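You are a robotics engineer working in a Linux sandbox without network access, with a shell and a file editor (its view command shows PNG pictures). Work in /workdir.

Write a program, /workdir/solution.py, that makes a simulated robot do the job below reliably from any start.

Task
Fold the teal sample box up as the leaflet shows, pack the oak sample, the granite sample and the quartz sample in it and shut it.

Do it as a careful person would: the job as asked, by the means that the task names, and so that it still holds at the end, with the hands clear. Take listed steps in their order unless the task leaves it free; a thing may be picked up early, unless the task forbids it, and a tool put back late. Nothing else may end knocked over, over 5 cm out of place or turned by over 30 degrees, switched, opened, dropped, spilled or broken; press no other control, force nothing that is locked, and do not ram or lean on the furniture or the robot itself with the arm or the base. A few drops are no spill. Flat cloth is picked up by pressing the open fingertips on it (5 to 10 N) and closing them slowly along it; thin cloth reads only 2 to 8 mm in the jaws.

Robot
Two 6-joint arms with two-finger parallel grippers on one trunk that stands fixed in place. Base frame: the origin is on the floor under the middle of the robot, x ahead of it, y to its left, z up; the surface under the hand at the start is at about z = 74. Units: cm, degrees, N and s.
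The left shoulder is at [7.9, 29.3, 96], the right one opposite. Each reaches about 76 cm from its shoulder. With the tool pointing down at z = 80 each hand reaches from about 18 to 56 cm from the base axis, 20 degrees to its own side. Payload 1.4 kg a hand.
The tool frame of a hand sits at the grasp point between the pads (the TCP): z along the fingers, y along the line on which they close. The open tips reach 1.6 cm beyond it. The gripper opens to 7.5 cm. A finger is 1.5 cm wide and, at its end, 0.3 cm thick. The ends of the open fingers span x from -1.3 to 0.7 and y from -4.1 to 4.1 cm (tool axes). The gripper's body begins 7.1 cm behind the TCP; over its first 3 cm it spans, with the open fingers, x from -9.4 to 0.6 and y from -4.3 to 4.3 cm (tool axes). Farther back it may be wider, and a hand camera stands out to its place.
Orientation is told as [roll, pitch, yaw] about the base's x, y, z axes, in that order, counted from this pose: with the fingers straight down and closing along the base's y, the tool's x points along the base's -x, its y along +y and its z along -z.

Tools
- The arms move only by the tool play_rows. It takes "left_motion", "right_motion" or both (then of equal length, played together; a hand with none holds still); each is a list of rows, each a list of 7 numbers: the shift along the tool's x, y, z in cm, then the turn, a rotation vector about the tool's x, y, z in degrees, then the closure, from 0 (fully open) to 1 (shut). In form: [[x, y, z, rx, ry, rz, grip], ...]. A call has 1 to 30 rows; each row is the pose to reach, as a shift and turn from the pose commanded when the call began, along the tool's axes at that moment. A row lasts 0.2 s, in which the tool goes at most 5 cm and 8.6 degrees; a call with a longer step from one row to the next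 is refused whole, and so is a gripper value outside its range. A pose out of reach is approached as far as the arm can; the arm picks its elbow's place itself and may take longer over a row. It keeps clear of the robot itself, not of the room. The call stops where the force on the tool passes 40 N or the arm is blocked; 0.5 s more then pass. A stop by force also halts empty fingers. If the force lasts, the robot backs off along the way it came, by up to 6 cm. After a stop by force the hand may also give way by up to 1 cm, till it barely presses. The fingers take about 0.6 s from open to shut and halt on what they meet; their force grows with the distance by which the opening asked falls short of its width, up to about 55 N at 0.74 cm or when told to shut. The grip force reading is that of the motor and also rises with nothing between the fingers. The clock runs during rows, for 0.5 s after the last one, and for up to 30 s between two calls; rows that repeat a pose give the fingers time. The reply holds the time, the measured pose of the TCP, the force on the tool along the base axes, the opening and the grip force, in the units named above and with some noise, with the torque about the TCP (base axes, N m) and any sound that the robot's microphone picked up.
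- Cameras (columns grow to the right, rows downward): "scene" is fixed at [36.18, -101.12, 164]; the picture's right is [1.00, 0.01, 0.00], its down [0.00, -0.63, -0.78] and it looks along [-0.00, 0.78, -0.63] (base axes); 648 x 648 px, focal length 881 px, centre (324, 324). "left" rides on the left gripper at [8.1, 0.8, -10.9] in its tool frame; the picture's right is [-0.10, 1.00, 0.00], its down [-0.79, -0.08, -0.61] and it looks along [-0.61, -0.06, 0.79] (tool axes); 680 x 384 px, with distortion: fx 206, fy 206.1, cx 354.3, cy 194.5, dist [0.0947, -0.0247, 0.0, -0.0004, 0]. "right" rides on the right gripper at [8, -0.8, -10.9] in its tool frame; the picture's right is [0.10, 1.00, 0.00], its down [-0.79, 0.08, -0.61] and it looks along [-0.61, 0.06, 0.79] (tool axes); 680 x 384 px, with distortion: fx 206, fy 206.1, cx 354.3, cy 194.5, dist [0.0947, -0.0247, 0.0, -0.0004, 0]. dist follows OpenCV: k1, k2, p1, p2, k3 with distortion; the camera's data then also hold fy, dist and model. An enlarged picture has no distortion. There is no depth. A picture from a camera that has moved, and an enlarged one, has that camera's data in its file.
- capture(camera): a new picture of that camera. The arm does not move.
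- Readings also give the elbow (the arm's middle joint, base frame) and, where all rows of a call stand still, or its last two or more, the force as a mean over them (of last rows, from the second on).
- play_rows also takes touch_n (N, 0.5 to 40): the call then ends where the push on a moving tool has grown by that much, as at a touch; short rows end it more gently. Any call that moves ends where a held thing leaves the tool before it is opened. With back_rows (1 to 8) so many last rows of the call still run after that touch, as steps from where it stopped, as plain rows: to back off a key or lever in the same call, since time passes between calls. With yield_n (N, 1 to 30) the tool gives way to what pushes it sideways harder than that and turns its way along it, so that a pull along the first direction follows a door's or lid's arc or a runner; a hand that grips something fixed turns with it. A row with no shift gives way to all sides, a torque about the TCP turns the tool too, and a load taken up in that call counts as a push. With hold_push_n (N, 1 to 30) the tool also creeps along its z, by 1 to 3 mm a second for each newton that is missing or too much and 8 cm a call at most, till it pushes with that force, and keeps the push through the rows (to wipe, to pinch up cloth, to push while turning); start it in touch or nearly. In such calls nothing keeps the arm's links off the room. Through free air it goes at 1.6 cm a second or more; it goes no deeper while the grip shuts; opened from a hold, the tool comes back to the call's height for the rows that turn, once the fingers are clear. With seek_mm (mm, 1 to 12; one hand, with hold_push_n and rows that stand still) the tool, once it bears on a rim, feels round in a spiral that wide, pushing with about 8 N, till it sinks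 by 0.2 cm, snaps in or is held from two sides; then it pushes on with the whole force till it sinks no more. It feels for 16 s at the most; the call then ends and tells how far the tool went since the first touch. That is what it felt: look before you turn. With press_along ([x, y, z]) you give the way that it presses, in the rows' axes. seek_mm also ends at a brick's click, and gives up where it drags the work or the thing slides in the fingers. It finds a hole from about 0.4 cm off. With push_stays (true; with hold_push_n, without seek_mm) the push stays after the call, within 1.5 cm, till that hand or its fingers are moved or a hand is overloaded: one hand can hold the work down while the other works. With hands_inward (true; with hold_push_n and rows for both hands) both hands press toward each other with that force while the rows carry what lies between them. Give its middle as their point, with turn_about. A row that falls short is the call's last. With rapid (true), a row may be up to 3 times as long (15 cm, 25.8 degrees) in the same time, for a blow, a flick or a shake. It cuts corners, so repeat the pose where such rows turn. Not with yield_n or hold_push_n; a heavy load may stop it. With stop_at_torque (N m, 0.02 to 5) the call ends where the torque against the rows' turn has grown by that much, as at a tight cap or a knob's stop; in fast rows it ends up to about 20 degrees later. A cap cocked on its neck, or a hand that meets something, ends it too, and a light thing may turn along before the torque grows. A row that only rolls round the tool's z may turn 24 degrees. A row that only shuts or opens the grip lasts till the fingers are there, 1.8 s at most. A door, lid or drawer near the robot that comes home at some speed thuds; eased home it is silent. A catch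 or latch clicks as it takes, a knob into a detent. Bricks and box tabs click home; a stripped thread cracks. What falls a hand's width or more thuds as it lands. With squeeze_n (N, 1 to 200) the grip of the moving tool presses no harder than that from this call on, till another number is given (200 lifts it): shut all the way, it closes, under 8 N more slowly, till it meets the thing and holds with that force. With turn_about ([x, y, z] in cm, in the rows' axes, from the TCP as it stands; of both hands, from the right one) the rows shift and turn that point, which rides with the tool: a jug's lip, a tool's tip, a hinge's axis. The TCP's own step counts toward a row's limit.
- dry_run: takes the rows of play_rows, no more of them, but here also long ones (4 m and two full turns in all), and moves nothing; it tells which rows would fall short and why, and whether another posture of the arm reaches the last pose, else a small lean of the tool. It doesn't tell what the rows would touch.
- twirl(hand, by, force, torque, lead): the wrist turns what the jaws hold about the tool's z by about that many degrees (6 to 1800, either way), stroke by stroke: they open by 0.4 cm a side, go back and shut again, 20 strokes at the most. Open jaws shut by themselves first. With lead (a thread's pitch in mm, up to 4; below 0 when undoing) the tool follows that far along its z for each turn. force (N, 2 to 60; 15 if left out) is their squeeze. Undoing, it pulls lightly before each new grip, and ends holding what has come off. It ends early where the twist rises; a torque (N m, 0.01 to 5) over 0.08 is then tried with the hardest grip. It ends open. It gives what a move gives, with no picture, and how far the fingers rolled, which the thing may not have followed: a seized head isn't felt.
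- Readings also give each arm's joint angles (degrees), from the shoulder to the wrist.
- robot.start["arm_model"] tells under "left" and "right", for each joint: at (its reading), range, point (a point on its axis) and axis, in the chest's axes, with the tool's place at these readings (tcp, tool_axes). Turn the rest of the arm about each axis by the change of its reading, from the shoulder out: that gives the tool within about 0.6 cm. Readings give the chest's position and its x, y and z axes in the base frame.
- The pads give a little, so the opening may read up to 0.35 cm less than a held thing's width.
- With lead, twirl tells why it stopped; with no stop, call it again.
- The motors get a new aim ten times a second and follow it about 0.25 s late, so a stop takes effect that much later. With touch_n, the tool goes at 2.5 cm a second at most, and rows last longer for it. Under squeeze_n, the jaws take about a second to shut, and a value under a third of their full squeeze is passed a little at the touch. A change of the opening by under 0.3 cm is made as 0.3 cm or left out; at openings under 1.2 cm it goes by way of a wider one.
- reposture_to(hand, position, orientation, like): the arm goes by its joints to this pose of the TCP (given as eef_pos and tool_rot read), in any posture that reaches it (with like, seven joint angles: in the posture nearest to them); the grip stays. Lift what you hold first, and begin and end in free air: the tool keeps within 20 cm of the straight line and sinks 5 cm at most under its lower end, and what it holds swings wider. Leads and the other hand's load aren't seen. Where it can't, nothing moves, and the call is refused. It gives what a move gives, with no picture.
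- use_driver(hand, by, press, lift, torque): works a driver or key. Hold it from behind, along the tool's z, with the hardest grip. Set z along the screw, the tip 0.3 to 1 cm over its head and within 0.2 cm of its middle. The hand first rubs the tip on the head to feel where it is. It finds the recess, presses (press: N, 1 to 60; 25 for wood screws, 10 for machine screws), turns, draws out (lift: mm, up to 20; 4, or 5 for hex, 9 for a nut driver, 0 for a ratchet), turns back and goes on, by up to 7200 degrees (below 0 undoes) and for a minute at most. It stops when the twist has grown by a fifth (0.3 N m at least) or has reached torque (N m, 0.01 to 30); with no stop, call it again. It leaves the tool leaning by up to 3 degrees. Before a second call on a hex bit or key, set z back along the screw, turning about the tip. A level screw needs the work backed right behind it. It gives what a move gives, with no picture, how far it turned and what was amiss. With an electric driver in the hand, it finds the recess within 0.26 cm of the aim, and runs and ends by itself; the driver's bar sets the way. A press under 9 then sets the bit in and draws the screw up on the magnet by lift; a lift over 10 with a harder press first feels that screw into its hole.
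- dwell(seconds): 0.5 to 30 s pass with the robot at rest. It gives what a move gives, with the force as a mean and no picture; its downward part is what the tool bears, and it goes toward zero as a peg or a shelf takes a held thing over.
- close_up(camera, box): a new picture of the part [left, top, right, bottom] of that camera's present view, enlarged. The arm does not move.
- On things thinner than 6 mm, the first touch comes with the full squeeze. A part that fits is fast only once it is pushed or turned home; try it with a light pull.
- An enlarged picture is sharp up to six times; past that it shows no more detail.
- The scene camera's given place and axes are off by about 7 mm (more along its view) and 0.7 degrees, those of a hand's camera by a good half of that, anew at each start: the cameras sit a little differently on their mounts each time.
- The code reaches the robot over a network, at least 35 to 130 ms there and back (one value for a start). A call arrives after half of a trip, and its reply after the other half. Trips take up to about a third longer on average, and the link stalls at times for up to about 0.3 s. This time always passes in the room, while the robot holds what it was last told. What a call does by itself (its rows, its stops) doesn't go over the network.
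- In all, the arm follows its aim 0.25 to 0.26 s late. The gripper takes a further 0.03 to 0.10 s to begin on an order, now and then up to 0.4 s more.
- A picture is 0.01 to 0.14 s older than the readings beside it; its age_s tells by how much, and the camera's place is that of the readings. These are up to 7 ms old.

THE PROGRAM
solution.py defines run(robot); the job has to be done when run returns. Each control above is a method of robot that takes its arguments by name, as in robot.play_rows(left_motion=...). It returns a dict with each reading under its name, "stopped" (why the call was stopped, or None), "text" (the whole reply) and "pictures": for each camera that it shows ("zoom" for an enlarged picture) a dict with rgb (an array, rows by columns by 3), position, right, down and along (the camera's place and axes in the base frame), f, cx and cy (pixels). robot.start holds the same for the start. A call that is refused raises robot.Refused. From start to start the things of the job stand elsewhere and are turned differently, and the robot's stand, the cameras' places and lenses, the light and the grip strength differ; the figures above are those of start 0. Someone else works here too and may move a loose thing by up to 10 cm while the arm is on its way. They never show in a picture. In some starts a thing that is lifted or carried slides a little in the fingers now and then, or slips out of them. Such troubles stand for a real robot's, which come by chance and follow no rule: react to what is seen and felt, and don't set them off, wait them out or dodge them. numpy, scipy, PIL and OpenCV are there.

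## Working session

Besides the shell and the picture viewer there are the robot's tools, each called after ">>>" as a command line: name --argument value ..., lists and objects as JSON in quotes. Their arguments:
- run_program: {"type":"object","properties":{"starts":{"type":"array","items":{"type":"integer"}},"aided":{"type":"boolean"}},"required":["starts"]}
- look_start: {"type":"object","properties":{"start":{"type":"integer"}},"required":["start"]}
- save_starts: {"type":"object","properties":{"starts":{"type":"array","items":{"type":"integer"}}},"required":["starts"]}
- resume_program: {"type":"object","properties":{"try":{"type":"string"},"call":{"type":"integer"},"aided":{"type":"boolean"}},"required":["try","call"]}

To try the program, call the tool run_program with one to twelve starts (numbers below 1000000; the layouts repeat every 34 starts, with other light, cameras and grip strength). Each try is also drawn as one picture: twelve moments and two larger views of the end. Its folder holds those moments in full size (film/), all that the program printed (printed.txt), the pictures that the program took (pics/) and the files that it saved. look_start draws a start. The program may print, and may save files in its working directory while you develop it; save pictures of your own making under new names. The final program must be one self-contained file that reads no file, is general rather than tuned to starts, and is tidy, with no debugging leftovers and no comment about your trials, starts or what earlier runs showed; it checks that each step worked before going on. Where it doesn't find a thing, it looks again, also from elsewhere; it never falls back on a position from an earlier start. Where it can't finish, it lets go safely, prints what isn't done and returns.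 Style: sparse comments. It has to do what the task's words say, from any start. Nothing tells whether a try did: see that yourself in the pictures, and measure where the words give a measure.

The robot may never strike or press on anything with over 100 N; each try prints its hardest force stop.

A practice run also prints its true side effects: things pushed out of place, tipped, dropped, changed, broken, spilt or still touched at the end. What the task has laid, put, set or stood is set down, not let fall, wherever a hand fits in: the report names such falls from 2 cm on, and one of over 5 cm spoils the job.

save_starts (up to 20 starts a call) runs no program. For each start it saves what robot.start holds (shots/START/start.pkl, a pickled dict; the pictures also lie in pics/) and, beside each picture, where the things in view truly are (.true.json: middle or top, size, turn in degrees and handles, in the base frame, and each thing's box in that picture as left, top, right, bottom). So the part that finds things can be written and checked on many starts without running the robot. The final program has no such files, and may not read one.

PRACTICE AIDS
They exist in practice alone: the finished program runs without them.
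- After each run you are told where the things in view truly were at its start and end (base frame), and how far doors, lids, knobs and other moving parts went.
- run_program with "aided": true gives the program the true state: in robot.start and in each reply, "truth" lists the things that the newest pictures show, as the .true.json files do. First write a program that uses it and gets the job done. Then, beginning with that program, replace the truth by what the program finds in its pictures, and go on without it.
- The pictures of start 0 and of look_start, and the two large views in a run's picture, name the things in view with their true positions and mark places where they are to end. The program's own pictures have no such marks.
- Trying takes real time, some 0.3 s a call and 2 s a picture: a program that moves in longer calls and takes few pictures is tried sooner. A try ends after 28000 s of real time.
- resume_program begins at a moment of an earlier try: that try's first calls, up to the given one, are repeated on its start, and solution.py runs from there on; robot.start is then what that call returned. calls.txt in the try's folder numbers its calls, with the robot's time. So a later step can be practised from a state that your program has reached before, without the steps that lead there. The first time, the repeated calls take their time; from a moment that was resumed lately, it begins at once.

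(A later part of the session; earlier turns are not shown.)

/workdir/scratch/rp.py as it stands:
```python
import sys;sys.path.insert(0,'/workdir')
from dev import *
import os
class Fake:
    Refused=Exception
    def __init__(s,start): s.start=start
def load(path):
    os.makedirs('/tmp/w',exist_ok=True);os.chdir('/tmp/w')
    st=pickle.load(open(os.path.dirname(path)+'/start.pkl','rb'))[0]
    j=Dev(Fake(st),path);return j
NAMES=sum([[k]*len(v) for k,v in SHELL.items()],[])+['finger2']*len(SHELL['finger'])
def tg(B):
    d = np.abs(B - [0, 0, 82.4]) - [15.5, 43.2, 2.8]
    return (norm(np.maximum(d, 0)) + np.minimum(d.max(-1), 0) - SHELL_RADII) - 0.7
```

View /workdir/runs/103_start224/film.png

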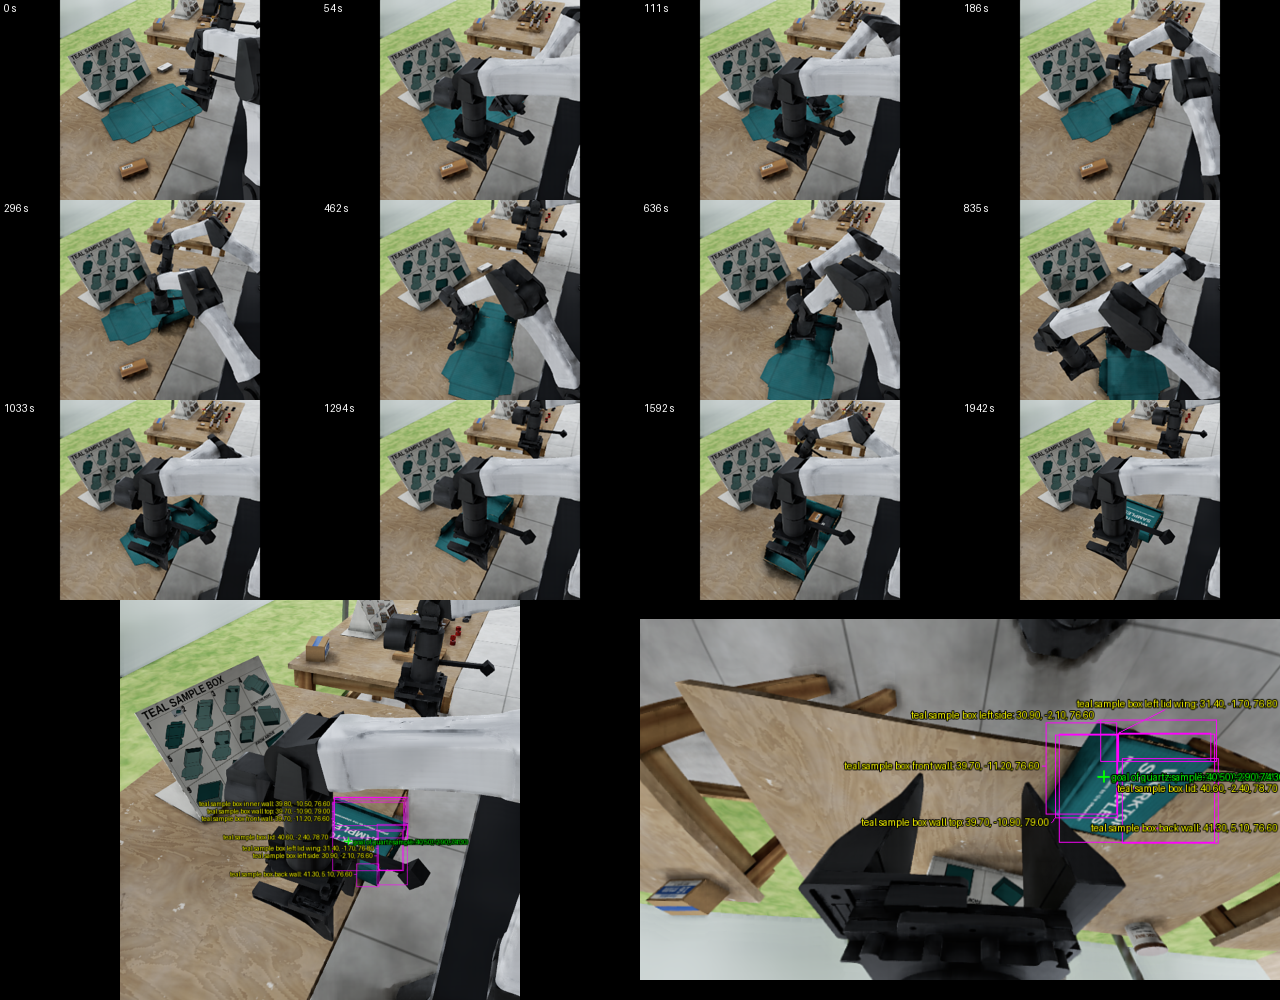

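>>> run_program --starts '[204,207,214,216,220,226,232,236]' --aided false

```text
start 204: the program ran to its end; ended at 1215 s after 805 calls; force stops 1, the hardest at 40 N; side effects: none; picture: runs/104_start204/film.png
truly, at the start (base frame, cm): teal sample box middle [34.8, 3.0, 74.1], turned 23.0 degrees; oak sample middle [28.7, 38.4, 75.0], turned 162.0 degrees; teal sample box inside top [34.7, 3.1, 74.3], turned 23.0 degrees; granite sample middle [32.6, -36.1, 75.0], turned -40.0 degrees; quartz sample middle [52.7, -23.9, 75.0], turned -162.0 degrees; teal sample box right back ear middle [41.7, 17.5, 74.1], turned to 0.0 degrees (shut 90.0, open 0.0); teal sample box back wall middle [30.6, 12.7, 74.1], turned to -0.0 degrees (shut 90.0, open 0.0); teal sample box right lid wing middle [36.6, 26.7, 74.1], turned to 0.0 degrees (shut 90.0, open 0.0); teal sample box lid middle [26.6, 22.0, 74.1], turned to 0.0 degrees (shut 90.0, open 0.0); teal sample box right side middle [45.9, 7.8, 74.1], turned to 0.0 degrees (shut 90.0, open 0.0); teal sample box lid flap middle [22.7, 30.9, 74.1], turned to 0.0 degrees (shut 90.0, open 0.0); teal sample box left back ear middle [19.5, 7.9, 74.1], turned to 0.0 degrees (shut 90.0, open 0.0); teal sample box left lid wing middle [16.3, 17.9, 74.1], turned to 0.0 degrees (shut 90.0, open 0.0); teal sample box left side middle [23.7, -1.8, 74.1], turned to 0.0 degrees (shut 90.0, open 0.0); sample box leaflet middle [65.6, 14.2, 87.3], turned -69.0 degrees; teal sample box right front ear middle [50.2, -2.1, 74.1], turned to -0.0 degrees (shut 90.0, open 0.0)
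truly, at the end (base frame, cm): teal sample box middle [35.0, -10.4, 74.1], turned -20.0 degrees; oak sample middle [34.8, -10.2, 75.3], turned 67.0 degrees; teal sample box inside top [35.1, -10.3, 74.3], turned -20.0 degrees; granite sample middle [30.1, -8.2, 75.3], turned 71.0 degrees; quartz sample middle [40.1, -12.4, 75.3], turned -111.0 degrees; teal sample box wall top middle [32.3, -17.8, 79.0], turned to 91.0 degrees (shut 90.0, open 0.0); teal sample box front wall middle [32.2, -18.1, 76.6], turned to 89.4 degrees (shut 90.0, open 0.0); teal sample box right front ear middle [38.6, -20.1, 76.6], turned to 89.6 degrees (shut 90.0, open 0.0); teal sample box inner wall middle [32.4, -17.5, 76.6], turned to 88.2 degrees (shut 90.0, open 0.0); teal sample box lid flap middle [32.6, -17.0, 76.4], turned to 84.9 degrees (shut 90.0, open 0.0); teal sample box left front ear middle [26.0, -15.5, 76.6], turned to 89.6 degrees (shut 90.0, open 0.0); teal sample box lid middle [35.2, -9.8, 78.7], turned to 94.8 degrees (shut 90.0, open 0.0); teal sample box right lid wing middle [43.5, -13.1, 76.8], turned to 98.4 degrees (shut 90.0, open 0.0); teal sample box right side middle [44.1, -13.8, 76.6], turned to 89.7 degrees (shut 90.0, open 0.0); teal sample box left lid wing middle [26.6, -6.8, 76.8], turned to 90.6 degrees (shut 90.0, open 0.0); teal sample box left side middle [25.9, -7.1, 76.6], turned to 89.7 degrees (shut 90.0, open 0.0)
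truly, parts that move: teal sample box right back ear turns from 90 (shut) to 0 (open) degrees: 0 at the start, -77.2 to 172 on the way, 89.4 at the end; teal sample box back wall turns from 90 (shut) to 0 (open) degrees: -0 at the start, -0.8 to 90.6 on the way, 87.6 at the end; teal sample box right lid wing turns from 90 (shut) to 0 (open) degrees: 0 at the start, 0 to 172 on the way, 98.4 at the end; teal sample box lid turns from 90 (shut) to 0 (open) degrees: 0 at the start, -0.1 to 94.9 on the way, 94.8 at the end; teal sample box right side turns from 90 (shut) to 0 (open) degrees: 0 at the start, 0 to 160.5 on the way, 89.7 at the end; teal sample box lid flap turns from 90 (shut) to 0 (open) degrees: 0 at the start, 0 to 129.3 on the way, 84.9 at the end; teal sample box left back ear turns from 90 (shut) to 0 (open) degrees: 0 at the start, -78.8 to 172 on the way, 89.5 at the end; teal sample box left lid wing turns from 90 (shut) to 0 (open) degrees: 0 at the start, 0 to 172 on the way, 90.6 at the end
The box is folded, packed and shut.

start 207: the program ran to its end; ended at 1459 s after 941 calls; force stops 0; side effects: none; picture: runs/104_start207/film.png
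truly, at the start (base frame, cm): teal sample box middle [49.7, -4.2, 74.1], turned 133.0 degrees; oak sample middle [54.8, 38.9, 75.0], turned 132.0 degrees; teal sample box inside top [49.6, -4.3, 74.3], turned 133.0 degrees; granite sample middle [45.7, -36.6, 75.0], turned -163.0 degrees; quartz sample middle [61.7, -31.1, 75.0], turned 11.0 degrees; teal sample box right side middle [41.4, 4.7, 74.1], turned to 0.0 degrees (shut 90.0, open 0.0); teal sample box right back ear middle [33.7, -2.6, 74.1], turned to 0.0 degrees (shut 90.0, open 0.0); teal sample box right front ear middle [49.3, 12.0, 74.1], turned to -0.0 degrees (shut 90.0, open 0.0); teal sample box right lid wing middle [26.8, -10.5, 74.1], turned to 0.0 degrees (shut 90.0, open 0.0); teal sample box back wall middle [42.0, -11.4, 74.1], turned to -0.0 degrees (shut 90.0, open 0.0); teal sample box front wall middle [57.5, 3.1, 74.1], turned to -0.0 degrees (shut 90.0, open 0.0); teal sample box wall top middle [59.5, 5.0, 74.1], turned to -0.0 degrees (shut 90.0, open 0.0); teal sample box lid middle [34.6, -18.4, 74.1], turned to -0.0 degrees (shut 90.0, open 0.0); teal sample box inner wall middle [61.5, 6.9, 74.1], turned to -0.0 degrees (shut 90.0, open 0.0); teal sample box lid flap middle [27.6, -25.0, 74.1], turned to 0.0 degrees (shut 90.0, open 0.0); teal sample box left lid wing middle [42.0, -26.6, 74.1], turned to 0.0 degrees (shut 90.0, open 0.0)
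truly, at the end (base frame, cm): teal sample box middle [36.7, 8.1, 74.1], turned -153.0 degrees; oak sample middle [36.2, 7.5, 75.3], turned 114.0 degrees; teal sample box inside top [36.8, 8.0, 74.3], turned -153.0 degrees; granite sample middle [31.7, 5.7, 75.3], turned 116.0 degrees; quartz sample middle [41.1, 10.4, 75.3], turned 115.0 degrees; teal sample box wall top middle [33.2, 15.1, 79.0], turned to 91.2 degrees (shut 90.0, open 0.0); teal sample box front wall middle [33.0, 15.4, 76.6], turned to 89.4 degrees (shut 90.0, open 0.0); teal sample box inner wall middle [33.3, 14.8, 76.6], turned to 88.0 degrees (shut 90.0, open 0.0); teal sample box lid flap middle [33.5, 14.4, 76.5], turned to 85.1 degrees (shut 90.0, open 0.0); teal sample box right front ear middle [27.1, 12.1, 76.6], turned to 89.6 degrees (shut 90.0, open 0.0); teal sample box lid middle [37.0, 7.5, 78.8], turned to 94.6 degrees (shut 90.0, open 0.0); teal sample box left side middle [45.3, 12.5, 76.6], turned to 89.7 degrees (shut 90.0, open 0.0); teal sample box left lid wing middle [44.9, 11.8, 76.9], turned to 96.4 degrees (shut 90.0, open 0.0); teal sample box right lid wing middle [28.7, 3.6, 76.9], turned to 88.6 degrees (shut 90.0, open 0.0); teal sample box right side middle [28.1, 3.8, 76.6], turned to 89.7 degrees (shut 90.0, open 0.0); teal sample box right back ear middle [34.1, -2.0, 76.6], turned to 89.7 degrees (shut 90.0, open 0.0)
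truly, parts that move: teal sample box right side turns from 90 (shut) to 0 (open) degrees: 0 at the start, 0 to 160.9 on the way, 89.7 at the end; teal sample box right back ear turns from 90 (shut) to 0 (open) degrees: 0 at the start, -78.4 to 172 on the way, 89.7 at the end; teal sample box right front ear turns from 90 (shut) to 0 (open) degrees: -0 at the start, -78.5 to 172 on the way, 89.6 at the end; teal sample box right lid wing turns from 90 (shut) to 0 (open) degrees: 0 at the start, 0 to 164.7 on the way, 88.6 at the end; teal sample box back wall turns from 90 (shut) to 0 (open) degrees: -0 at the start, -0.2 to 90.6 on the way, 87.6 at the end; teal sample box front wall turns from 90 (shut) to 0 (open) degrees: -0 at the start, -0.1 to 90 on the way, 89.4 at the end; teal sample box wall top turns from 90 (shut) to 0 (open) degrees: -0 at the start, -0 to 97.2 on the way, 91.2 at the end; teal sample box lid turns from 90 (shut) to 0 (open) degrees: -0 at the start, -0.9 to 94.8 on the way, 94.6 at the end
The box is folded, packed and shut.

start 214: the program ran to its end; ended at 1829 s after 1197 calls; force stops 1, the hardest at 40 N; side effects: none; picture: runs/104_start214/film.png
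truly, at the start (base frame, cm): teal sample box middle [50.1, 4.7, 74.1], turned 176.0 degrees; oak sample middle [66.2, 42.7, 75.0], turned 101.0 degrees; teal sample box inside top [50.1, 4.5, 74.3], turned 176.0 degrees; granite sample middle [37.7, -41.6, 75.0], turned -104.0 degrees; quartz sample middle [61.4, -46.9, 75.0], turned -101.0 degrees; teal sample box right front ear middle [38.7, 16.2, 74.1], turned to -0.0 degrees (shut 90.0, open 0.0); teal sample box right side middle [38.0, 5.5, 74.1], turned to 0.0 degrees (shut 90.0, open 0.0); teal sample box right back ear middle [37.4, -5.1, 74.1], turned to 0.0 degrees (shut 90.0, open 0.0); teal sample box front wall middle [50.8, 15.3, 74.1], turned to -0.0 degrees (shut 90.0, open 0.0); teal sample box wall top middle [51.0, 18.1, 74.1], turned to -0.0 degrees (shut 90.0, open 0.0); teal sample box right lid wing middle [37.7, -15.6, 74.1], turned to 0.0 degrees (shut 90.0, open 0.0); teal sample box inner wall middle [51.2, 20.8, 74.1], turned to 0.0 degrees (shut 90.0, open 0.0); teal sample box back wall middle [49.4, -5.9, 74.1], turned to -0.0 degrees (shut 90.0, open 0.0); teal sample box lid middle [48.8, -16.0, 74.1], turned to 0.0 degrees (shut 90.0, open 0.0); teal sample box lid flap middle [48.2, -25.6, 74.1], turned to 0.0 degrees (shut 90.0, open 0.0); teal sample box left front ear middle [62.9, 14.6, 74.1], turned to -0.0 degrees (shut 90.0, open 0.0)
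truly, at the end (base frame, cm): teal sample box middle [38.0, 2.4, 74.1], turned -175.0 degrees; oak sample middle [37.7, 2.1, 75.3], turned 93.0 degrees; teal sample box inside top [38.1, 2.3, 74.3], turned -175.0 degrees; granite sample middle [32.4, 1.8, 75.3], turned 95.0 degrees; quartz sample middle [43.4, 2.5, 75.3], turned -85.0 degrees; teal sample box wall top middle [37.3, 10.3, 79.0], turned to 91.7 degrees (shut 90.0, open 0.0); teal sample box front wall middle [37.3, 10.6, 76.6], turned to 89.4 degrees (shut 90.0, open 0.0); teal sample box right front ear middle [30.6, 9.6, 76.6], turned to 89.6 degrees (shut 90.0, open 0.0); teal sample box inner wall middle [37.4, 9.9, 76.6], turned to 87.5 degrees (shut 90.0, open 0.0); teal sample box lid flap middle [37.4, 9.4, 76.4], turned to 85.0 degrees (shut 90.0, open 0.0); teal sample box left front ear middle [44.0, 10.9, 76.6], turned to 89.6 degrees (shut 90.0, open 0.0); teal sample box right back ear middle [31.9, -6.0, 76.6], turned to 89.7 degrees (shut 90.0, open 0.0); teal sample box back wall middle [38.8, -5.8, 76.6], turned to 87.6 degrees (shut 90.0, open 0.0); teal sample box lid middle [38.1, 1.7, 78.7], turned to 94.7 degrees (shut 90.0, open 0.0); teal sample box right side middle [28.4, 1.6, 76.6], turned to 89.7 degrees (shut 90.0, open 0.0); teal sample box right lid wing middle [28.9, 1.1, 76.8], turned to 89.3 degrees (shut 90.0, open 0.0)
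truly, parts that move: teal sample box right front ear turns from 90 (shut) to 0 (open) degrees: -0 at the start, -54.1 to 172 on the way, 89.6 at the end; teal sample box right side turns from 90 (shut) to 0 (open) degrees: 0 at the start, 0 to 155.5 on the way, 89.7 at the end; teal sample box right back ear turns from 90 (shut) to 0 (open) degrees: 0 at the start, -61.4 to 172 on the way, 89.7 at the end; teal sample box front wall turns from 90 (shut) to 0 (open) degrees: -0 at the start, -0.1 to 90 on the way, 89.4 at the end; teal sample box wall top turns from 90 (shut) to 0 (open) degrees: -0 at the start, -0 to 97.2 on the way, 91.7 at the end; teal sample box right lid wing turns from 90 (shut) to 0 (open) degrees: 0 at the start, 0 to 166.8 on the way, 89.3 at the end; teal sample box inner wall turns from 90 (shut) to 0 (open) degrees: 0 at the start, 0 to 110.4 on the way, 87.5 at the end; teal sample box back wall turns from 90 (shut) to 0 (open) degrees: -0 at the start, -1 to 90.6 on the way, 87.6 at the end
The box is folded, packed and shut.

start 216: the program ran to its end; ended at 1284 s after 792 calls; force stops 0; side effects: none; picture: runs/104_start216/film.png
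truly, at the start (base frame, cm): teal sample box middle [39.9, -2.2, 74.1], turned 18.0 degrees; oak sample middle [51.5, 46.5, 75.0], turned 150.0 degrees; teal sample box inside top [39.8, -2.1, 74.3], turned 18.0 degrees; granite sample middle [34.1, -27.1, 75.0], turned 104.0 degrees; quartz sample middle [49.4, -31.0, 75.0], turned 142.0 degrees; teal sample box left front ear middle [31.7, -16.2, 74.1], turned to -0.0 degrees (shut 90.0, open 0.0); teal sample box inner wall middle [44.8, -17.6, 74.1], turned to -0.0 degrees (shut 90.0, open 0.0); teal sample box wall top middle [44.0, -15.0, 74.1], turned to -0.0 degrees (shut 90.0, open 0.0); teal sample box front wall middle [43.1, -12.4, 74.1], turned to -0.0 degrees (shut 90.0, open 0.0); teal sample box left back ear middle [25.1, 4.1, 74.1], turned to 0.0 degrees (shut 90.0, open 0.0); teal sample box left lid wing middle [22.9, 14.4, 74.1], turned to 0.0 degrees (shut 90.0, open 0.0); teal sample box left side middle [28.3, -6.0, 74.1], turned to 0.0 degrees (shut 90.0, open 0.0); teal sample box back wall middle [36.6, 7.9, 74.1], turned to -0.0 degrees (shut 90.0, open 0.0); teal sample box lid middle [33.5, 17.5, 74.1], turned to -0.0 degrees (shut 90.0, open 0.0); teal sample box lid flap middle [30.5, 26.7, 74.1], turned to 0.0 degrees (shut 90.0, open 0.0); teal sample box right front ear middle [54.7, -8.7, 74.1], turned to -0.0 degrees (shut 90.0, open 0.0)
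truly, at the end (base frame, cm): teal sample box middle [35.2, -10.2, 74.1], turned -19.0 degrees; oak sample middle [34.8, -10.5, 75.3], turned 71.0 degrees; teal sample box inside top [35.3, -10.0, 74.3], turned -19.0 degrees; granite sample middle [30.2, -7.9, 75.3], turned -108.0 degrees; quartz sample middle [40.6, -11.3, 75.3], turned -109.0 degrees; teal sample box wall top middle [32.6, -17.6, 79.0], turned to 91.6 degrees (shut 90.0, open 0.0); teal sample box front wall middle [32.5, -17.9, 76.6], turned to 89.4 degrees (shut 90.0, open 0.0); teal sample box inner wall middle [32.8, -17.2, 76.6], turned to 87.5 degrees (shut 90.0, open 0.0); teal sample box right front ear middle [39.0, -19.8, 76.6], turned to 89.6 degrees (shut 90.0, open 0.0); teal sample box lid flap middle [32.9, -16.8, 76.4], turned to 85.0 degrees (shut 90.0, open 0.0); teal sample box left front ear middle [26.3, -15.4, 76.6], turned to 89.6 degrees (shut 90.0, open 0.0); teal sample box lid middle [35.5, -9.5, 78.7], turned to 94.7 degrees (shut 90.0, open 0.0); teal sample box right side middle [44.4, -13.4, 76.6], turned to 89.7 degrees (shut 90.0, open 0.0); teal sample box right lid wing middle [43.9, -12.7, 76.9], turned to 95.6 degrees (shut 90.0, open 0.0); teal sample box left lid wing middle [26.7, -6.7, 76.8], turned to 89.8 degrees (shut 90.0, open 0.0); teal sample box left side middle [26.1, -7.0, 76.6], turned to 89.7 degrees (shut 90.0, open 0.0)
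truly, parts that move: teal sample box left front ear turns from 90 (shut) to 0 (open) degrees: -0 at the start, -78.9 to 172 on the way, 89.6 at the end; teal sample box inner wall turns from 90 (shut) to 0 (open) degrees: -0 at the start, -0.2 to 110.3 on the way, 87.5 at the end; teal sample box wall top turns from 90 (shut) to 0 (open) degrees: -0 at the start, -0.7 to 98 on the way, 91.6 at the end; teal sample box front wall turns from 90 (shut) to 0 (open) degrees: -0 at the start, -0.1 to 90.7 on the way, 89.4 at the end; teal sample box left back ear turns from 90 (shut) to 0 (open) degrees: 0 at the start, -78.9 to 172 on the way, 89.8 at the end; teal sample box left lid wing turns from 90 (shut) to 0 (open) degrees: 0 at the start, 0 to 172 on the way, 89.8 at the end; teal sample box left side turns from 90 (shut) to 0 (open) degrees: 0 at the start, 0 to 161.4 on the way, 89.7 at the end; teal sample box back wall turns from 90 (shut) to 0 (open) degrees: -0 at the start, -0.9 to 90.6 on the way, 87.6 at the end
The box is folded, packed and shut.

start 220: the program ran to its end; ended at 1232 s after 782 calls; force stops 0; side effects: none; picture: runs/104_start220/film.png
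truly, at the start (base frame, cm): teal sample box middle [32.9, -4.4, 74.1], turned 28.0 degrees; oak sample middle [41.3, 51.5, 75.0], turned -118.0 degrees; teal sample box inside top [32.8, -4.2, 74.3], turned 28.0 degrees; granite sample middle [28.7, -37.5, 75.0], turned 168.0 degrees; quartz sample middle [51.9, -32.2, 75.0], turned 145.0 degrees; teal sample box wall top middle [39.2, -16.2, 74.1], turned to -0.0 degrees (shut 90.0, open 0.0); teal sample box inner wall middle [40.5, -18.6, 74.1], turned to -0.0 degrees (shut 90.0, open 0.0); teal sample box front wall middle [37.9, -13.7, 74.1], turned to -0.0 degrees (shut 90.0, open 0.0); teal sample box left front ear middle [27.3, -19.5, 74.1], turned to -0.0 degrees (shut 90.0, open 0.0); teal sample box back wall middle [27.8, 5.0, 74.1], turned to -0.0 degrees (shut 90.0, open 0.0); teal sample box left side middle [22.2, -10.1, 74.1], turned to 0.0 degrees (shut 90.0, open 0.0); teal sample box lid middle [23.1, 13.9, 74.1], turned to -0.0 degrees (shut 90.0, open 0.0); teal sample box right front ear middle [48.6, -8.1, 74.1], turned to -0.0 degrees (shut 90.0, open 0.0); teal sample box left back ear middle [17.2, -0.8, 74.1], turned to 0.0 degrees (shut 90.0, open 0.0); teal sample box right back ear middle [38.5, 10.7, 74.1], turned to 0.0 degrees (shut 90.0, open 0.0); teal sample box left lid wing middle [13.1, 8.9, 74.1], turned to 0.0 degrees (shut 90.0, open 0.0)
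truly, at the end (base frame, cm): teal sample box middle [34.0, -11.5, 74.1], turned 2.0 degrees; oak sample middle [33.7, -12.2, 75.3], turned 92.0 degrees; teal sample box inside top [34.0, -11.4, 74.3], turned 2.0 degrees; granite sample middle [28.6, -11.0, 75.3], turned -88.0 degrees; quartz sample middle [39.4, -11.1, 75.3], turned 92.0 degrees; teal sample box wall top middle [34.2, -19.4, 79.0], turned to 91.7 degrees (shut 90.0, open 0.0); teal sample box front wall middle [34.3, -19.7, 76.6], turned to 89.4 degrees (shut 90.0, open 0.0); teal sample box left front ear middle [27.5, -19.6, 76.6], turned to 89.6 degrees (shut 90.0, open 0.0); teal sample box inner wall middle [34.2, -19.0, 76.6], turned to 87.5 degrees (shut 90.0, open 0.0); teal sample box lid flap middle [34.2, -18.6, 76.4], turned to 84.9 degrees (shut 90.0, open 0.0); teal sample box right front ear middle [41.0, -19.2, 76.6], turned to 89.6 degrees (shut 90.0, open 0.0); teal sample box lid middle [34.0, -10.8, 78.7], turned to 94.8 degrees (shut 90.0, open 0.0); teal sample box left side middle [24.4, -11.8, 76.6], turned to 89.7 degrees (shut 90.0, open 0.0); teal sample box left lid wing middle [24.8, -11.3, 76.8], turned to 89.7 degrees (shut 90.0, open 0.0); teal sample box right lid wing middle [43.0, -10.8, 76.8], turned to 95.1 degrees (shut 90.0, open 0.0); teal sample box right side middle [43.7, -11.3, 76.6], turned to 89.7 degrees (shut 90.0, open 0.0)
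truly, parts that move: teal sample box wall top turns from 90 (shut) to 0 (open) degrees: -0 at the start, -0 to 97.9 on the way, 91.7 at the end; teal sample box inner wall turns from 90 (shut) to 0 (open) degrees: -0 at the start, -0 to 109.6 on the way, 87.5 at the end; teal sample box front wall turns from 90 (shut) to 0 (open) degrees: -0 at the start, -0.1 to 90 on the way, 89.4 at the end; teal sample box left front ear turns from 90 (shut) to 0 (open) degrees: -0 at the start, -78.9 to 172 on the way, 89.6 at the end; teal sample box back wall turns from 90 (shut) to 0 (open) degrees: -0 at the start, -0.7 to 90.6 on the way, 87.6 at the end; teal sample box left side turns from 90 (shut) to 0 (open) degrees: 0 at the start, 0 to 161.2 on the way, 89.7 at the end; teal sample box lid turns from 90 (shut) to 0 (open) degrees: -0 at the start, -0.1 to 94.9 on the way, 94.8 at the end; teal sample box right front ear turns from 90 (shut) to 0 (open) degrees: -0 at the start, -78.7 to 172 on the way, 89.6 at the end
The box is folded, packed and shut.

start 226: the program ran to its end; ended at 1399 s after 924 calls; force stops 0; side effects: none; picture: runs/104_start226/film.png
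truly, at the start (base frame, cm): teal sample box middle [38.4, -24.0, 74.1], turned 30.0 degrees; oak sample middle [37.8, 37.9, 75.0], turned -88.0 degrees; teal sample box inside top [38.3, -23.9, 74.3], turned 30.0 degrees; granite sample middle [26.9, -52.1, 75.0], turned -59.0 degrees; quartz sample middle [50.0, -55.7, 75.0], turned -60.0 degrees; teal sample box lid flap middle [23.2, 2.3, 74.1], turned to 0.0 degrees (shut 90.0, open 0.0); teal sample box lid middle [28.0, -6.1, 74.1], turned to -0.0 degrees (shut 90.0, open 0.0); teal sample box right lid wing middle [37.5, -0.3, 74.1], turned to 0.0 degrees (shut 90.0, open 0.0); teal sample box left side middle [27.9, -30.1, 74.1], turned to 0.0 degrees (shut 90.0, open 0.0); teal sample box left front ear middle [33.2, -39.4, 74.1], turned to -0.0 degrees (shut 90.0, open 0.0); teal sample box left lid wing middle [18.3, -11.3, 74.1], turned to 0.0 degrees (shut 90.0, open 0.0); teal sample box back wall middle [33.1, -14.8, 74.1], turned to -0.0 degrees (shut 90.0, open 0.0); teal sample box right back ear middle [43.6, -8.8, 74.1], turned to 0.0 degrees (shut 90.0, open 0.0); teal sample box left back ear middle [22.6, -20.9, 74.1], turned to 0.0 degrees (shut 90.0, open 0.0); teal sample box front wall middle [43.7, -33.3, 74.1], turned to -0.0 degrees (shut 90.0, open 0.0); teal sample box wall top middle [45.0, -35.7, 74.1], turned to -0.0 degrees (shut 90.0, open 0.0)
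truly, at the end (base frame, cm): teal sample box middle [39.5, -3.6, 74.1], turned -5.0 degrees; oak sample middle [39.7, -3.0, 76.6], turned -111.0 degrees; teal sample box inside top [39.5, -3.4, 74.3], turned -5.0 degrees; granite sample middle [33.9, -2.7, 75.3], turned 85.0 degrees; quartz sample middle [44.3, -3.7, 75.3], turned 83.0 degrees; teal sample box wall top middle [38.9, -11.4, 79.0], turned to 92.6 degrees (shut 90.0, open 0.0); teal sample box left front ear middle [32.1, -10.8, 76.6], turned to 89.6 degrees (shut 90.0, open 0.0); teal sample box front wall middle [38.8, -11.7, 76.6], turned to 89.4 degrees (shut 90.0, open 0.0); teal sample box lid flap middle [38.9, -10.6, 77.0], turned to 87.1 degrees (shut 90.0, open 0.0); teal sample box inner wall middle [38.9, -11.0, 76.6], turned to 86.6 degrees (shut 90.0, open 0.0); teal sample box left back ear middle [33.3, 4.9, 76.6], turned to 89.4 degrees (shut 90.0, open 0.0); teal sample box lid middle [39.6, -2.8, 79.0], turned to 92.5 degrees (shut 90.0, open 0.0); teal sample box left lid wing middle [30.4, -2.4, 77.2], turned to 90.0 degrees (shut 90.0, open 0.0); teal sample box left side middle [29.9, -2.7, 76.6], turned to 89.5 degrees (shut 90.0, open 0.0); teal sample box back wall middle [40.2, 4.7, 76.6], turned to 87.4 degrees (shut 90.0, open 0.0); teal sample box right lid wing middle [48.5, -3.9, 77.2], turned to 96.9 degrees (shut 90.0, open 0.0)
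truly, parts that move: teal sample box lid flap turns from 90 (shut) to 0 (open) degrees: 0 at the start, 0 to 127.3 on the way, 87.1 at the end; teal sample box lid turns from 90 (shut) to 0 (open) degrees: -0 at the start, -0.1 to 92.6 on the way, 92.5 at the end; teal sample box right lid wing turns from 90 (shut) to 0 (open) degrees: 0 at the start, 0 to 172 on the way, 96.9 at the end; teal sample box left side turns from 90 (shut) to 0 (open) degrees: 0 at the start, 0 to 157 on the way, 89.5 at the end; teal sample box left front ear turns from 90 (shut) to 0 (open) degrees: -0 at the start, -58.5 to 172 on the way, 89.6 at the end; teal sample box left lid wing turns from 90 (shut) to 0 (open) degrees: 0 at the start, 0 to 172 on the way, 90 at the end; teal sample box back wall turns from 90 (shut) to 0 (open) degrees: -0 at the start, -0.5 to 90.6 on the way, 87.4 at the end; teal sample box right back ear turns from 90 (shut) to 0 (open) degrees: 0 at the start, -76.1 to 172 on the way, 89.4 at the end
The box is folded, packed and shut.

start 232: the program ran to its end; ended at 1625 s after 1071 calls; force stops 0; side effects: none; picture: runs/104_start232/film.png
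truly, at the start (base frame, cm): teal sample box middle [37.1, 21.5, 74.1], turned 172.0 degrees; oak sample middle [38.3, 50.3, 75.0], turned 178.0 degrees; teal sample box inside top [37.0, 21.3, 74.3], turned 172.0 degrees; granite sample middle [43.2, -34.5, 75.0], turned 154.0 degrees; quartz sample middle [37.0, -16.1, 75.0], turned 177.0 degrees; teal sample box right side middle [25.1, 23.2, 74.1], turned to 0.0 degrees (shut 90.0, open 0.0); teal sample box front wall middle [38.6, 32.0, 74.1], turned to -0.0 degrees (shut 90.0, open 0.0); teal sample box back wall middle [35.5, 11.0, 74.1], turned to -0.0 degrees (shut 90.0, open 0.0); teal sample box right front ear middle [26.6, 33.9, 74.1], turned to -0.0 degrees (shut 90.0, open 0.0); teal sample box wall top middle [39.0, 34.8, 74.1], turned to -0.0 degrees (shut 90.0, open 0.0); teal sample box right back ear middle [23.6, 12.8, 74.1], turned to 0.0 degrees (shut 90.0, open 0.0); teal sample box inner wall middle [39.3, 37.5, 74.1], turned to 0.0 degrees (shut 90.0, open 0.0); teal sample box left side middle [49.0, 19.8, 74.1], turned to 0.0 degrees (shut 90.0, open 0.0); teal sample box left front ear middle [50.6, 30.4, 74.1], turned to -0.0 degrees (shut 90.0, open 0.0); teal sample box left back ear middle [47.5, 9.3, 74.1], turned to 0.0 degrees (shut 90.0, open 0.0); teal sample box lid middle [34.1, 1.0, 74.1], turned to 0.0 degrees (shut 90.0, open 0.0)
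truly, at the end (base frame, cm): teal sample box middle [34.9, 9.7, 74.1], turned -155.0 degrees; oak sample middle [34.6, 9.1, 75.3], turned 114.0 degrees; teal sample box inside top [35.0, 9.5, 74.3], turned -155.0 degrees; granite sample middle [29.8, 7.4, 75.3], turned -66.0 degrees; quartz sample middle [39.8, 11.5, 75.3], turned 115.0 degrees; teal sample box wall top middle [31.6, 16.8, 79.1], turned to 90.1 degrees (shut 90.0, open 0.0); teal sample box left front ear middle [37.7, 19.6, 76.5], turned to 89.6 degrees (shut 90.0, open 0.0); teal sample box front wall middle [31.5, 17.1, 76.6], turned to 89.4 degrees (shut 90.0, open 0.0); teal sample box inner wall middle [31.8, 16.5, 76.6], turned to 89.1 degrees (shut 90.0, open 0.0); teal sample box lid flap middle [32.0, 16.1, 76.4], turned to 85.0 degrees (shut 90.0, open 0.0); teal sample box right front ear middle [25.5, 14.0, 76.6], turned to 89.6 degrees (shut 90.0, open 0.0); teal sample box lid middle [35.2, 9.1, 78.7], turned to 94.7 degrees (shut 90.0, open 0.0); teal sample box left side middle [43.6, 13.7, 76.6], turned to 91.5 degrees (shut 90.0, open 0.0); teal sample box left lid wing middle [43.2, 13.0, 76.9], turned to 98.8 degrees (shut 90.0, open 0.0); teal sample box right lid wing middle [26.7, 5.4, 76.8], turned to 89.3 degrees (shut 90.0, open 0.0); teal sample box right side middle [26.1, 5.7, 76.6], turned to 89.7 degrees (shut 90.0, open 0.0)
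truly, parts that move: teal sample box right side turns from 90 (shut) to 0 (open) degrees: 0 at the start, 0 to 155 on the way, 89.7 at the end; teal sample box front wall turns from 90 (shut) to 0 (open) degrees: -0 at the start, -0.1 to 90 on the way, 89.4 at the end; teal sample box back wall turns from 90 (shut) to 0 (open) degrees: -0 at the start, -0.7 to 90.6 on the way, 87.6 at the end; teal sample box right front ear turns from 90 (shut) to 0 (open) degrees: -0 at the start, -52 to 172 on the way, 89.6 at the end; teal sample box wall top turns from 90 (shut) to 0 (open) degrees: -0 at the start, -0 to 97 on the way, 90.1 at the end; teal sample box right back ear turns from 90 (shut) to 0 (open) degrees: 0 at the start, -59.7 to 172 on the way, 89.8 at the end; teal sample box inner wall turns from 90 (shut) to 0 (open) degrees: 0 at the start, -0.1 to 109.7 on the way, 89.1 at the end; teal sample box left side turns from 90 (shut) to 0 (open) degrees: 0 at the start, 0 to 161.2 on the way, 91.5 at the end
The box is folded, packed and shut.

start 236: the program ran to its end; ended at 1333 s after 845 calls; force stops 1, the hardest at 40 N; side effects: none; picture: runs/104_start236/film.png
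truly, at the start (base frame, cm): teal sample box middle [46.3, 7.2, 74.1], turned 176.0 degrees; oak sample middle [35.4, 28.4, 75.0], turned 15.0 degrees; teal sample box inside top [46.3, 7.0, 74.3], turned 176.0 degrees; granite sample middle [36.2, -40.9, 75.0], turned -177.0 degrees; quartz sample middle [52.0, -33.8, 75.0], turned -48.0 degrees; teal sample box right side middle [34.2, 8.0, 74.1], turned to 0.0 degrees (shut 90.0, open 0.0); teal sample box right lid wing middle [33.7, -13.0, 74.1], turned to 0.0 degrees (shut 90.0, open 0.0); teal sample box right back ear middle [33.4, -2.5, 74.1], turned to 0.0 degrees (shut 90.0, open 0.0); teal sample box lid flap middle [44.1, -23.1, 74.1], turned to 0.0 degrees (shut 90.0, open 0.0); teal sample box right front ear middle [35.0, 18.8, 74.1], turned to -0.0 degrees (shut 90.0, open 0.0); teal sample box lid middle [44.8, -13.5, 74.1], turned to 0.0 degrees (shut 90.0, open 0.0); teal sample box back wall middle [45.5, -3.4, 74.1], turned to -0.0 degrees (shut 90.0, open 0.0); teal sample box front wall middle [47.1, 17.8, 74.1], turned to -0.0 degrees (shut 90.0, open 0.0); teal sample box wall top middle [47.3, 20.5, 74.1], turned to -0.0 degrees (shut 90.0, open 0.0); teal sample box inner wall middle [47.5, 23.3, 74.1], turned to 0.0 degrees (shut 90.0, open 0.0); teal sample box left lid wing middle [55.8, -14.6, 74.1], turned to 0.0 degrees (shut 90.0, open 0.0)
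truly, at the end (base frame, cm): teal sample box middle [35.0, 10.2, 74.1], turned -161.0 degrees; oak sample middle [34.8, 9.6, 75.3], turned -72.0 degrees; teal sample box inside top [35.1, 10.1, 74.3], turned -161.0 degrees; granite sample middle [29.8, 8.2, 75.3], turned -71.0 degrees; quartz sample middle [40.1, 11.9, 75.3], turned 107.0 degrees; teal sample box wall top middle [32.5, 17.7, 79.0], turned to 92.1 degrees (shut 90.0, open 0.0); teal sample box front wall middle [32.4, 18.0, 76.6], turned to 89.4 degrees (shut 90.0, open 0.0); teal sample box inner wall middle [32.6, 17.3, 76.6], turned to 87.0 degrees (shut 90.0, open 0.0); teal sample box left front ear middle [38.9, 19.8, 76.6], turned to 89.6 degrees (shut 90.0, open 0.0); teal sample box lid flap middle [32.8, 16.9, 76.4], turned to 84.9 degrees (shut 90.0, open 0.0); teal sample box right front ear middle [26.1, 15.5, 76.6], turned to 89.6 degrees (shut 90.0, open 0.0); teal sample box lid middle [35.3, 9.6, 78.7], turned to 94.8 degrees (shut 90.0, open 0.0); teal sample box left side middle [44.2, 13.4, 76.6], turned to 89.7 degrees (shut 90.0, open 0.0); teal sample box left lid wing middle [43.8, 12.7, 76.8], turned to 94.7 degrees (shut 90.0, open 0.0); teal sample box right lid wing middle [26.5, 6.8, 76.8], turned to 90.3 degrees (shut 90.0, open 0.0); teal sample box right side middle [25.9, 7.1, 76.6], turned to 89.7 degrees (shut 90.0, open 0.0)
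truly, parts that move: teal sample box right side turns from 90 (shut) to 0 (open) degrees: 0 at the start, 0 to 161 on the way, 89.7 at the end; teal sample box right lid wing turns from 90 (shut) to 0 (open) degrees: 0 at the start, 0 to 172 on the way, 90.3 at the end; teal sample box right back ear turns from 90 (shut) to 0 (open) degrees: 0 at the start, -78.7 to 172 on the way, 89.5 at the end; teal sample box lid flap turns from 90 (shut) to 0 (open) degrees: 0 at the start, 0 to 129.6 on the way, 84.9 at the end; teal sample box right front ear turns from 90 (shut) to 0 (open) degrees: -0 at the start, -78.8 to 172 on the way, 89.6 at the end; teal sample box lid turns from 90 (shut) to 0 (open) degrees: 0 at the start, -0.1 to 94.9 on the way, 94.8 at the end; teal sample box back wall turns from 90 (shut) to 0 (open) degrees: -0 at the start, -0.4 to 90.6 on the way, 87.6 at the end; teal sample box front wall turns from 90 (shut) to 0 (open) degrees: -0 at the start, -0.2 to 90 on the way, 89.4 at the end
The box is folded, packed and shut.
```

```bash
cd /workdir; cat scratch/v1.py; ls runs/104_start226/pics | grep -v json | tail -150 | tr '\n' ' '; tail -290 runs/104_start226/calls.txt | awk '{printf "%s:%s:%s ", $1,$2,substr($4,1,1)}'
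```

```text
from rp import *
run=sys.argv[1];j=load(f'/workdir/runs/{run}/study.pkl');V=load_views(f'/workdir/runs/{run}',j.arms)
lo,hi=int(sys.argv[2]),int(sys.argv[3]);ns=[s[0] for s in V.shots if lo<=s[0]<=hi][:int(sys.argv[4]) if len(sys.argv)>4 else 6]
print([(s[0],s[1]) for s in V.shots if s[0] in ns])
sheet([V[n].rgb for n in ns],'/workdir/scratch/o.png',3 if len(ns)>4 else 2,540 if len(ns)>4 else 700)
468_zoom.png 469_zoom.png 471_zoom.png 472_zoom.png 490_zoom.png 491_zoom.png 492_zoom.png 493_zoom.png 494_zoom.png 496_zoom.png 497_zoom.png 516_zoom.png 517_zoom.png 518_zoom.png 519_zoom.png 520_zoom.png 522_zoom.png 523_zoom.png 540_zoom.png 541_zoom.png 542_zoom.png 543_zoom.png 544_zoom.png 547_zoom.png 548_zoom.png 578_zoom.png 579_zoom.png 580_zoom.png 581_zoom.png 583_zoom.png 585_zoom.png 586_zoom.png 606_zoom.png 607_zoom.png 608_zoom.png 609_zoom.png 610_zoom.png 613_zoom.png 614_zoom.png 636_zoom.png 637_zoom.png 638_zoom.png 639_zoom.png 640_zoom.png 645_zoom.png 646_zoom.png 670_zoom.png 671_zoom.png 672_zoom.png 673_zoom.png 674_zoom.png 679_zoom.png 680_zoom.png 705_zoom.png 706_zoom.png 707_zoom.png 708_zoom.png 709_zoom.png 711_zoom.png 712_zoom.png 728_zoom.png 729_zoom.png 730_zoom.png 731_zoom.png 732_zoom.png 736_zoom.png 737_zoom.png 760_zoom.png 761_zoom.png 762_zoom.png 763_zoom.png 764_zoom.png 766_zoom.png 767_zoom.png 768_zoom.png 769_zoom.png 771_zoom.png 772_zoom.png 773_zoom.png 774_zoom.png 776_zoom.png 777_zoom.png 778_zoom.png 779_zoom.png 784_zoom.png 792_zoom.png 793_zoom.png 803_zoom.png 808_zoom.png 809_zoom.png 810_zoom.png 811_zoom.png 812_zoom.png 815_zoom.png 822_zoom.png 823_zoom.png 831_zoom.png 834_zoom.png 835_zoom.png 836_zoom.png 837_zoom.png 838_zoom.png 844_zoom.png 855_zoom.png 856_zoom.png 881_zoom.png 882_zoom.png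 883_zoom.png 884_zoom.png 885_zoom.png 887_zoom.png 888_zoom.png 889_zoom.png 890_zoom.png 892_zoom.png 893_zoom.png 894_zoom.png 895_zoom.png 897_zoom.png 898_zoom.png 899_zoom.png 900_zoom.png 905_zoom.png 913_zoom.png 914_zoom.png 923_zoom.png 926_zoom.png 927_zoom.png 928_zoom.png 929_zoom.png 930_zoom.png 934_zoom.png 935_zoom.png 944_zoom.png 945_zoom.png 946_zoom.png 947_zoom.png 948_zoom.png 952_zoom.png 953_zoom.png 975_zoom.png 976_zoom.png 977_zoom.png 978_zoom.png 979_zoom.png 982_zoom.png 983_zoom.png 984_zoom.png 985_zoom.png 986_zoom.png 635:990.8:p 636:991.7:p 637:992.8:p 638:993.6:p 639:994.6:p 640:995.4:p 641:996.4:d 642:999.0:p 643:1000.1:p 644:1001.1:p 645:1005.3:p 646:1009.3:p 647:1011.3:p 648:1012.8:p 649:1012.9:c 650:1012.9:c 651:1013.0:c 652:1013.1:c 653:1013.1:c 654:1016.7:p 655:1016.8:c 656:1016.9:c 657:1018.1:p 658:1019.3:p 659:1020.5:p 660:1021.8:p 661:1023.6:p 662:1024.7:p 663:1025.9:p 664:1033.1:p 665:1035.2:p 666:1036.9:p 667:1038.4:p 668:1039.6:p 669:1041.4:p 670:1042.3:p 671:1042.4:c 672:1042.5:c 673:1042.5:c 674:1042.6:c 675:1042.7:c 676:1045.6:p 677:1047.5:p 678:1051.9:p 679:1052.0:c 680:1052.0:c 681:1053.3:p 682:1054.7:p 683:1056.0:p 684:1058.2:p 685:1059.9:p 686:1062.9:p 687:1064.1:p 688:1065.2:p 689:1066.4:p 690:1068.5:p 691:1069.3:p 692:1070.1:p 693:1070.8:p 694:1071.9:d 695:1073.7:p 696:1074.8:p 697:1075.8:p 698:1078.5:p 699:1082.1:p 700:1084.0:p 701:1085.6:p 702:1085.7:c 703:1085.7:c 704:1085.8:c 705:1085.9:c 706:1086.0:c 707:1088.6:p 708:1088.6:c 709:1088.7:c 710:1088.8:c 711:1088.8:c 712:1090.8:p 713:1090.9:c 714:1091.0:c 715:1091.0:c 716:1091.1:c 717:1092.9:p 718:1092.9:c 719:1093.0:c 720:1093.1:c 721:1093.1:c 722:1095.3:p 723:1102.1:p 724:1103.3:p 725:1104.4:p 726:1104.5:c 727:1106.1:p 728:1109.3:p 729:1111.2:p 730:1113.0:p 731:1118.6:p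 732:1119.7:p 733:1120.9:p 734:1120.9:c 735:1121.0:c 736:1122.9:p 737:1124.0:p 738:1125.2:p 739:1126.4:p 740:1128.1:p 741:1128.9:p 742:1130.5:p 743:1132.0:p 744:1133.6:p 745:1133.7:c 746:1136.9:p 747:1138.9:p 748:1139.8:p 749:1139.9:c 750:1140.0:c 751:1140.0:c 752:1140.1:c 753:1140.2:c 754:1143.7:p 755:1144.9:p 756:1145.0:c 757:1146.6:p 758:1149.7:p 759:1151.7:p 760:1157.3:p 761:1158.4:p 762:1159.6:p 763:1159.7:c 764:1159.7:c 765:1161.6:p 766:1162.8:p 767:1164.5:p 768:1165.3:p 769:1166.8:p 770:1168.4:p 771:1170.0:p 772:1170.0:c 773:1173.0:p 774:1174.0:p 775:1174.1:c 776:1174.1:c 777:1174.2:c 778:1174.3:c 779:1174.3:c 780:1178.5:p 781:1179.7:p 782:1180.8:p 783:1182.0:p 784:1183.1:p 785:1183.2:c 786:1184.8:p 787:1186.0:p 788:1187.1:p 789:1188.3:p 790:1191.5:p 791:1193.2:p 792:1198.2:p 793:1199.3:p 794:1200.5:p 795:1200.6:c 796:1200.6:c 797:1202.5:p 798:1203.7:p 799:1204.8:p 800:1206.6:p 801:1208.6:p 802:1214.6:p 803:1215.7:p 804:1216.9:p 805:1218.0:p 806:1219.2:p 807:1220.8:p 808:1221.9:p 809:1223.1:p 810:1224.2:p 811:1225.4:p 812:1227.2:p 813:1227.9:p 814:1229.5:p 815:1230.8:p 816:1231.6:p 817:1233.2:p 818:1234.3:p 819:1237.2:p 820:1238.2:p 821:1238.2:c 822:1238.3:c 823:1238.4:c 824:1238.5:c 825:1238.5:c 826:1240.5:p 827:1240.5:c 828:1240.6:c 829:1240.7:c 830:1240.7:c 831:1242.7:p 832:1242.8:c 833:1242.8:c 834:1242.9:c 835:1243.0:c 836:1244.8:p 837:1244.8:c 838:1244.9:c 839:1244.9:c 840:1245.0:c 841:1247.2:p 842:1251.7:p 843:1252.8:p 844:1254.0:p 845:1254.1:c 846:1255.7:p 847:1258.8:p 848:1260.8:p 849:1265.8:p 850:1267.0:p 851:1268.1:p 852:1268.2:c 853:1268.2:c 854:1270.1:p 855:1271.2:p 856:1272.4:p 857:1274.2:p 858:1274.9:p 859:1276.5:p 860:1278.0:p 861:1279.6:p 862:1279.7:c 863:1282.9:p 864:1283.9:p 865:1283.9:c 866:1284.0:c 867:1284.1:c 868:1284.1:c 869:1284.2:c 870:1289.0:p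 871:1293.0:p 872:1294.2:p 873:1294.2:c 874:1294.3:c 875:1296.0:p 876:1299.5:p 877:1303.9:p 878:1306.3:p 879:1307.8:p 880:1309.0:p 881:1312.2:p 882:1313.4:p 883:1313.4:c 884:1313.5:c 885:1313.5:c 886:1313.6:c 887:1313.7:c 888:1318.1:p 889:1321.1:p 890:1322.2:p 891:1322.3:c 892:1322.3:c 893:1324.8:p 894:1326.6:p 895:1330.0:p 896:1331.1:p 897:1337.1:p 898:1339.9:p 899:1341.0:p 900:1342.2:p 901:1344.4:p 902:1345.5:p 903:1347.5:p 904:1349.2:p 905:1350.6:p 906:1353.2:p 907:1355.5:p 908:1368.1:d 909:1369.0:p 910:1370.4:p 911:1373.3:p 912:1374.7:p 913:1374.7:c 914:1374.8:c 915:1374.8:c 916:1374.9:c 917:1375.0:c 918:1397.2:d 919:1398.2:p 920:1398.2:c 921:1398.3:c 922:1398.4:c 923:1398.4:c 924:1398.5:c 
```

View /workdir/runs/104_start226/film.png

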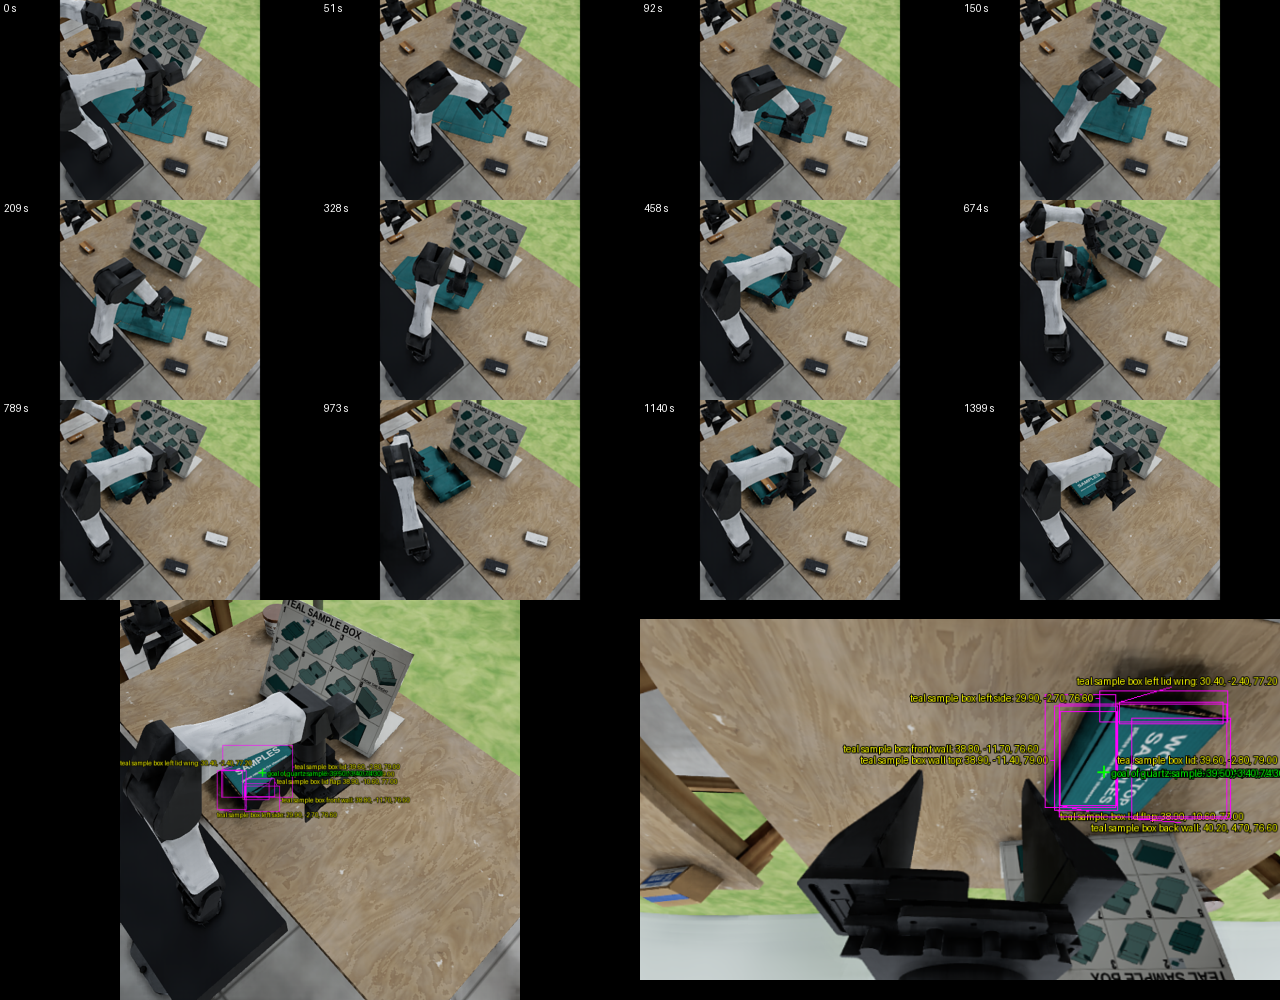

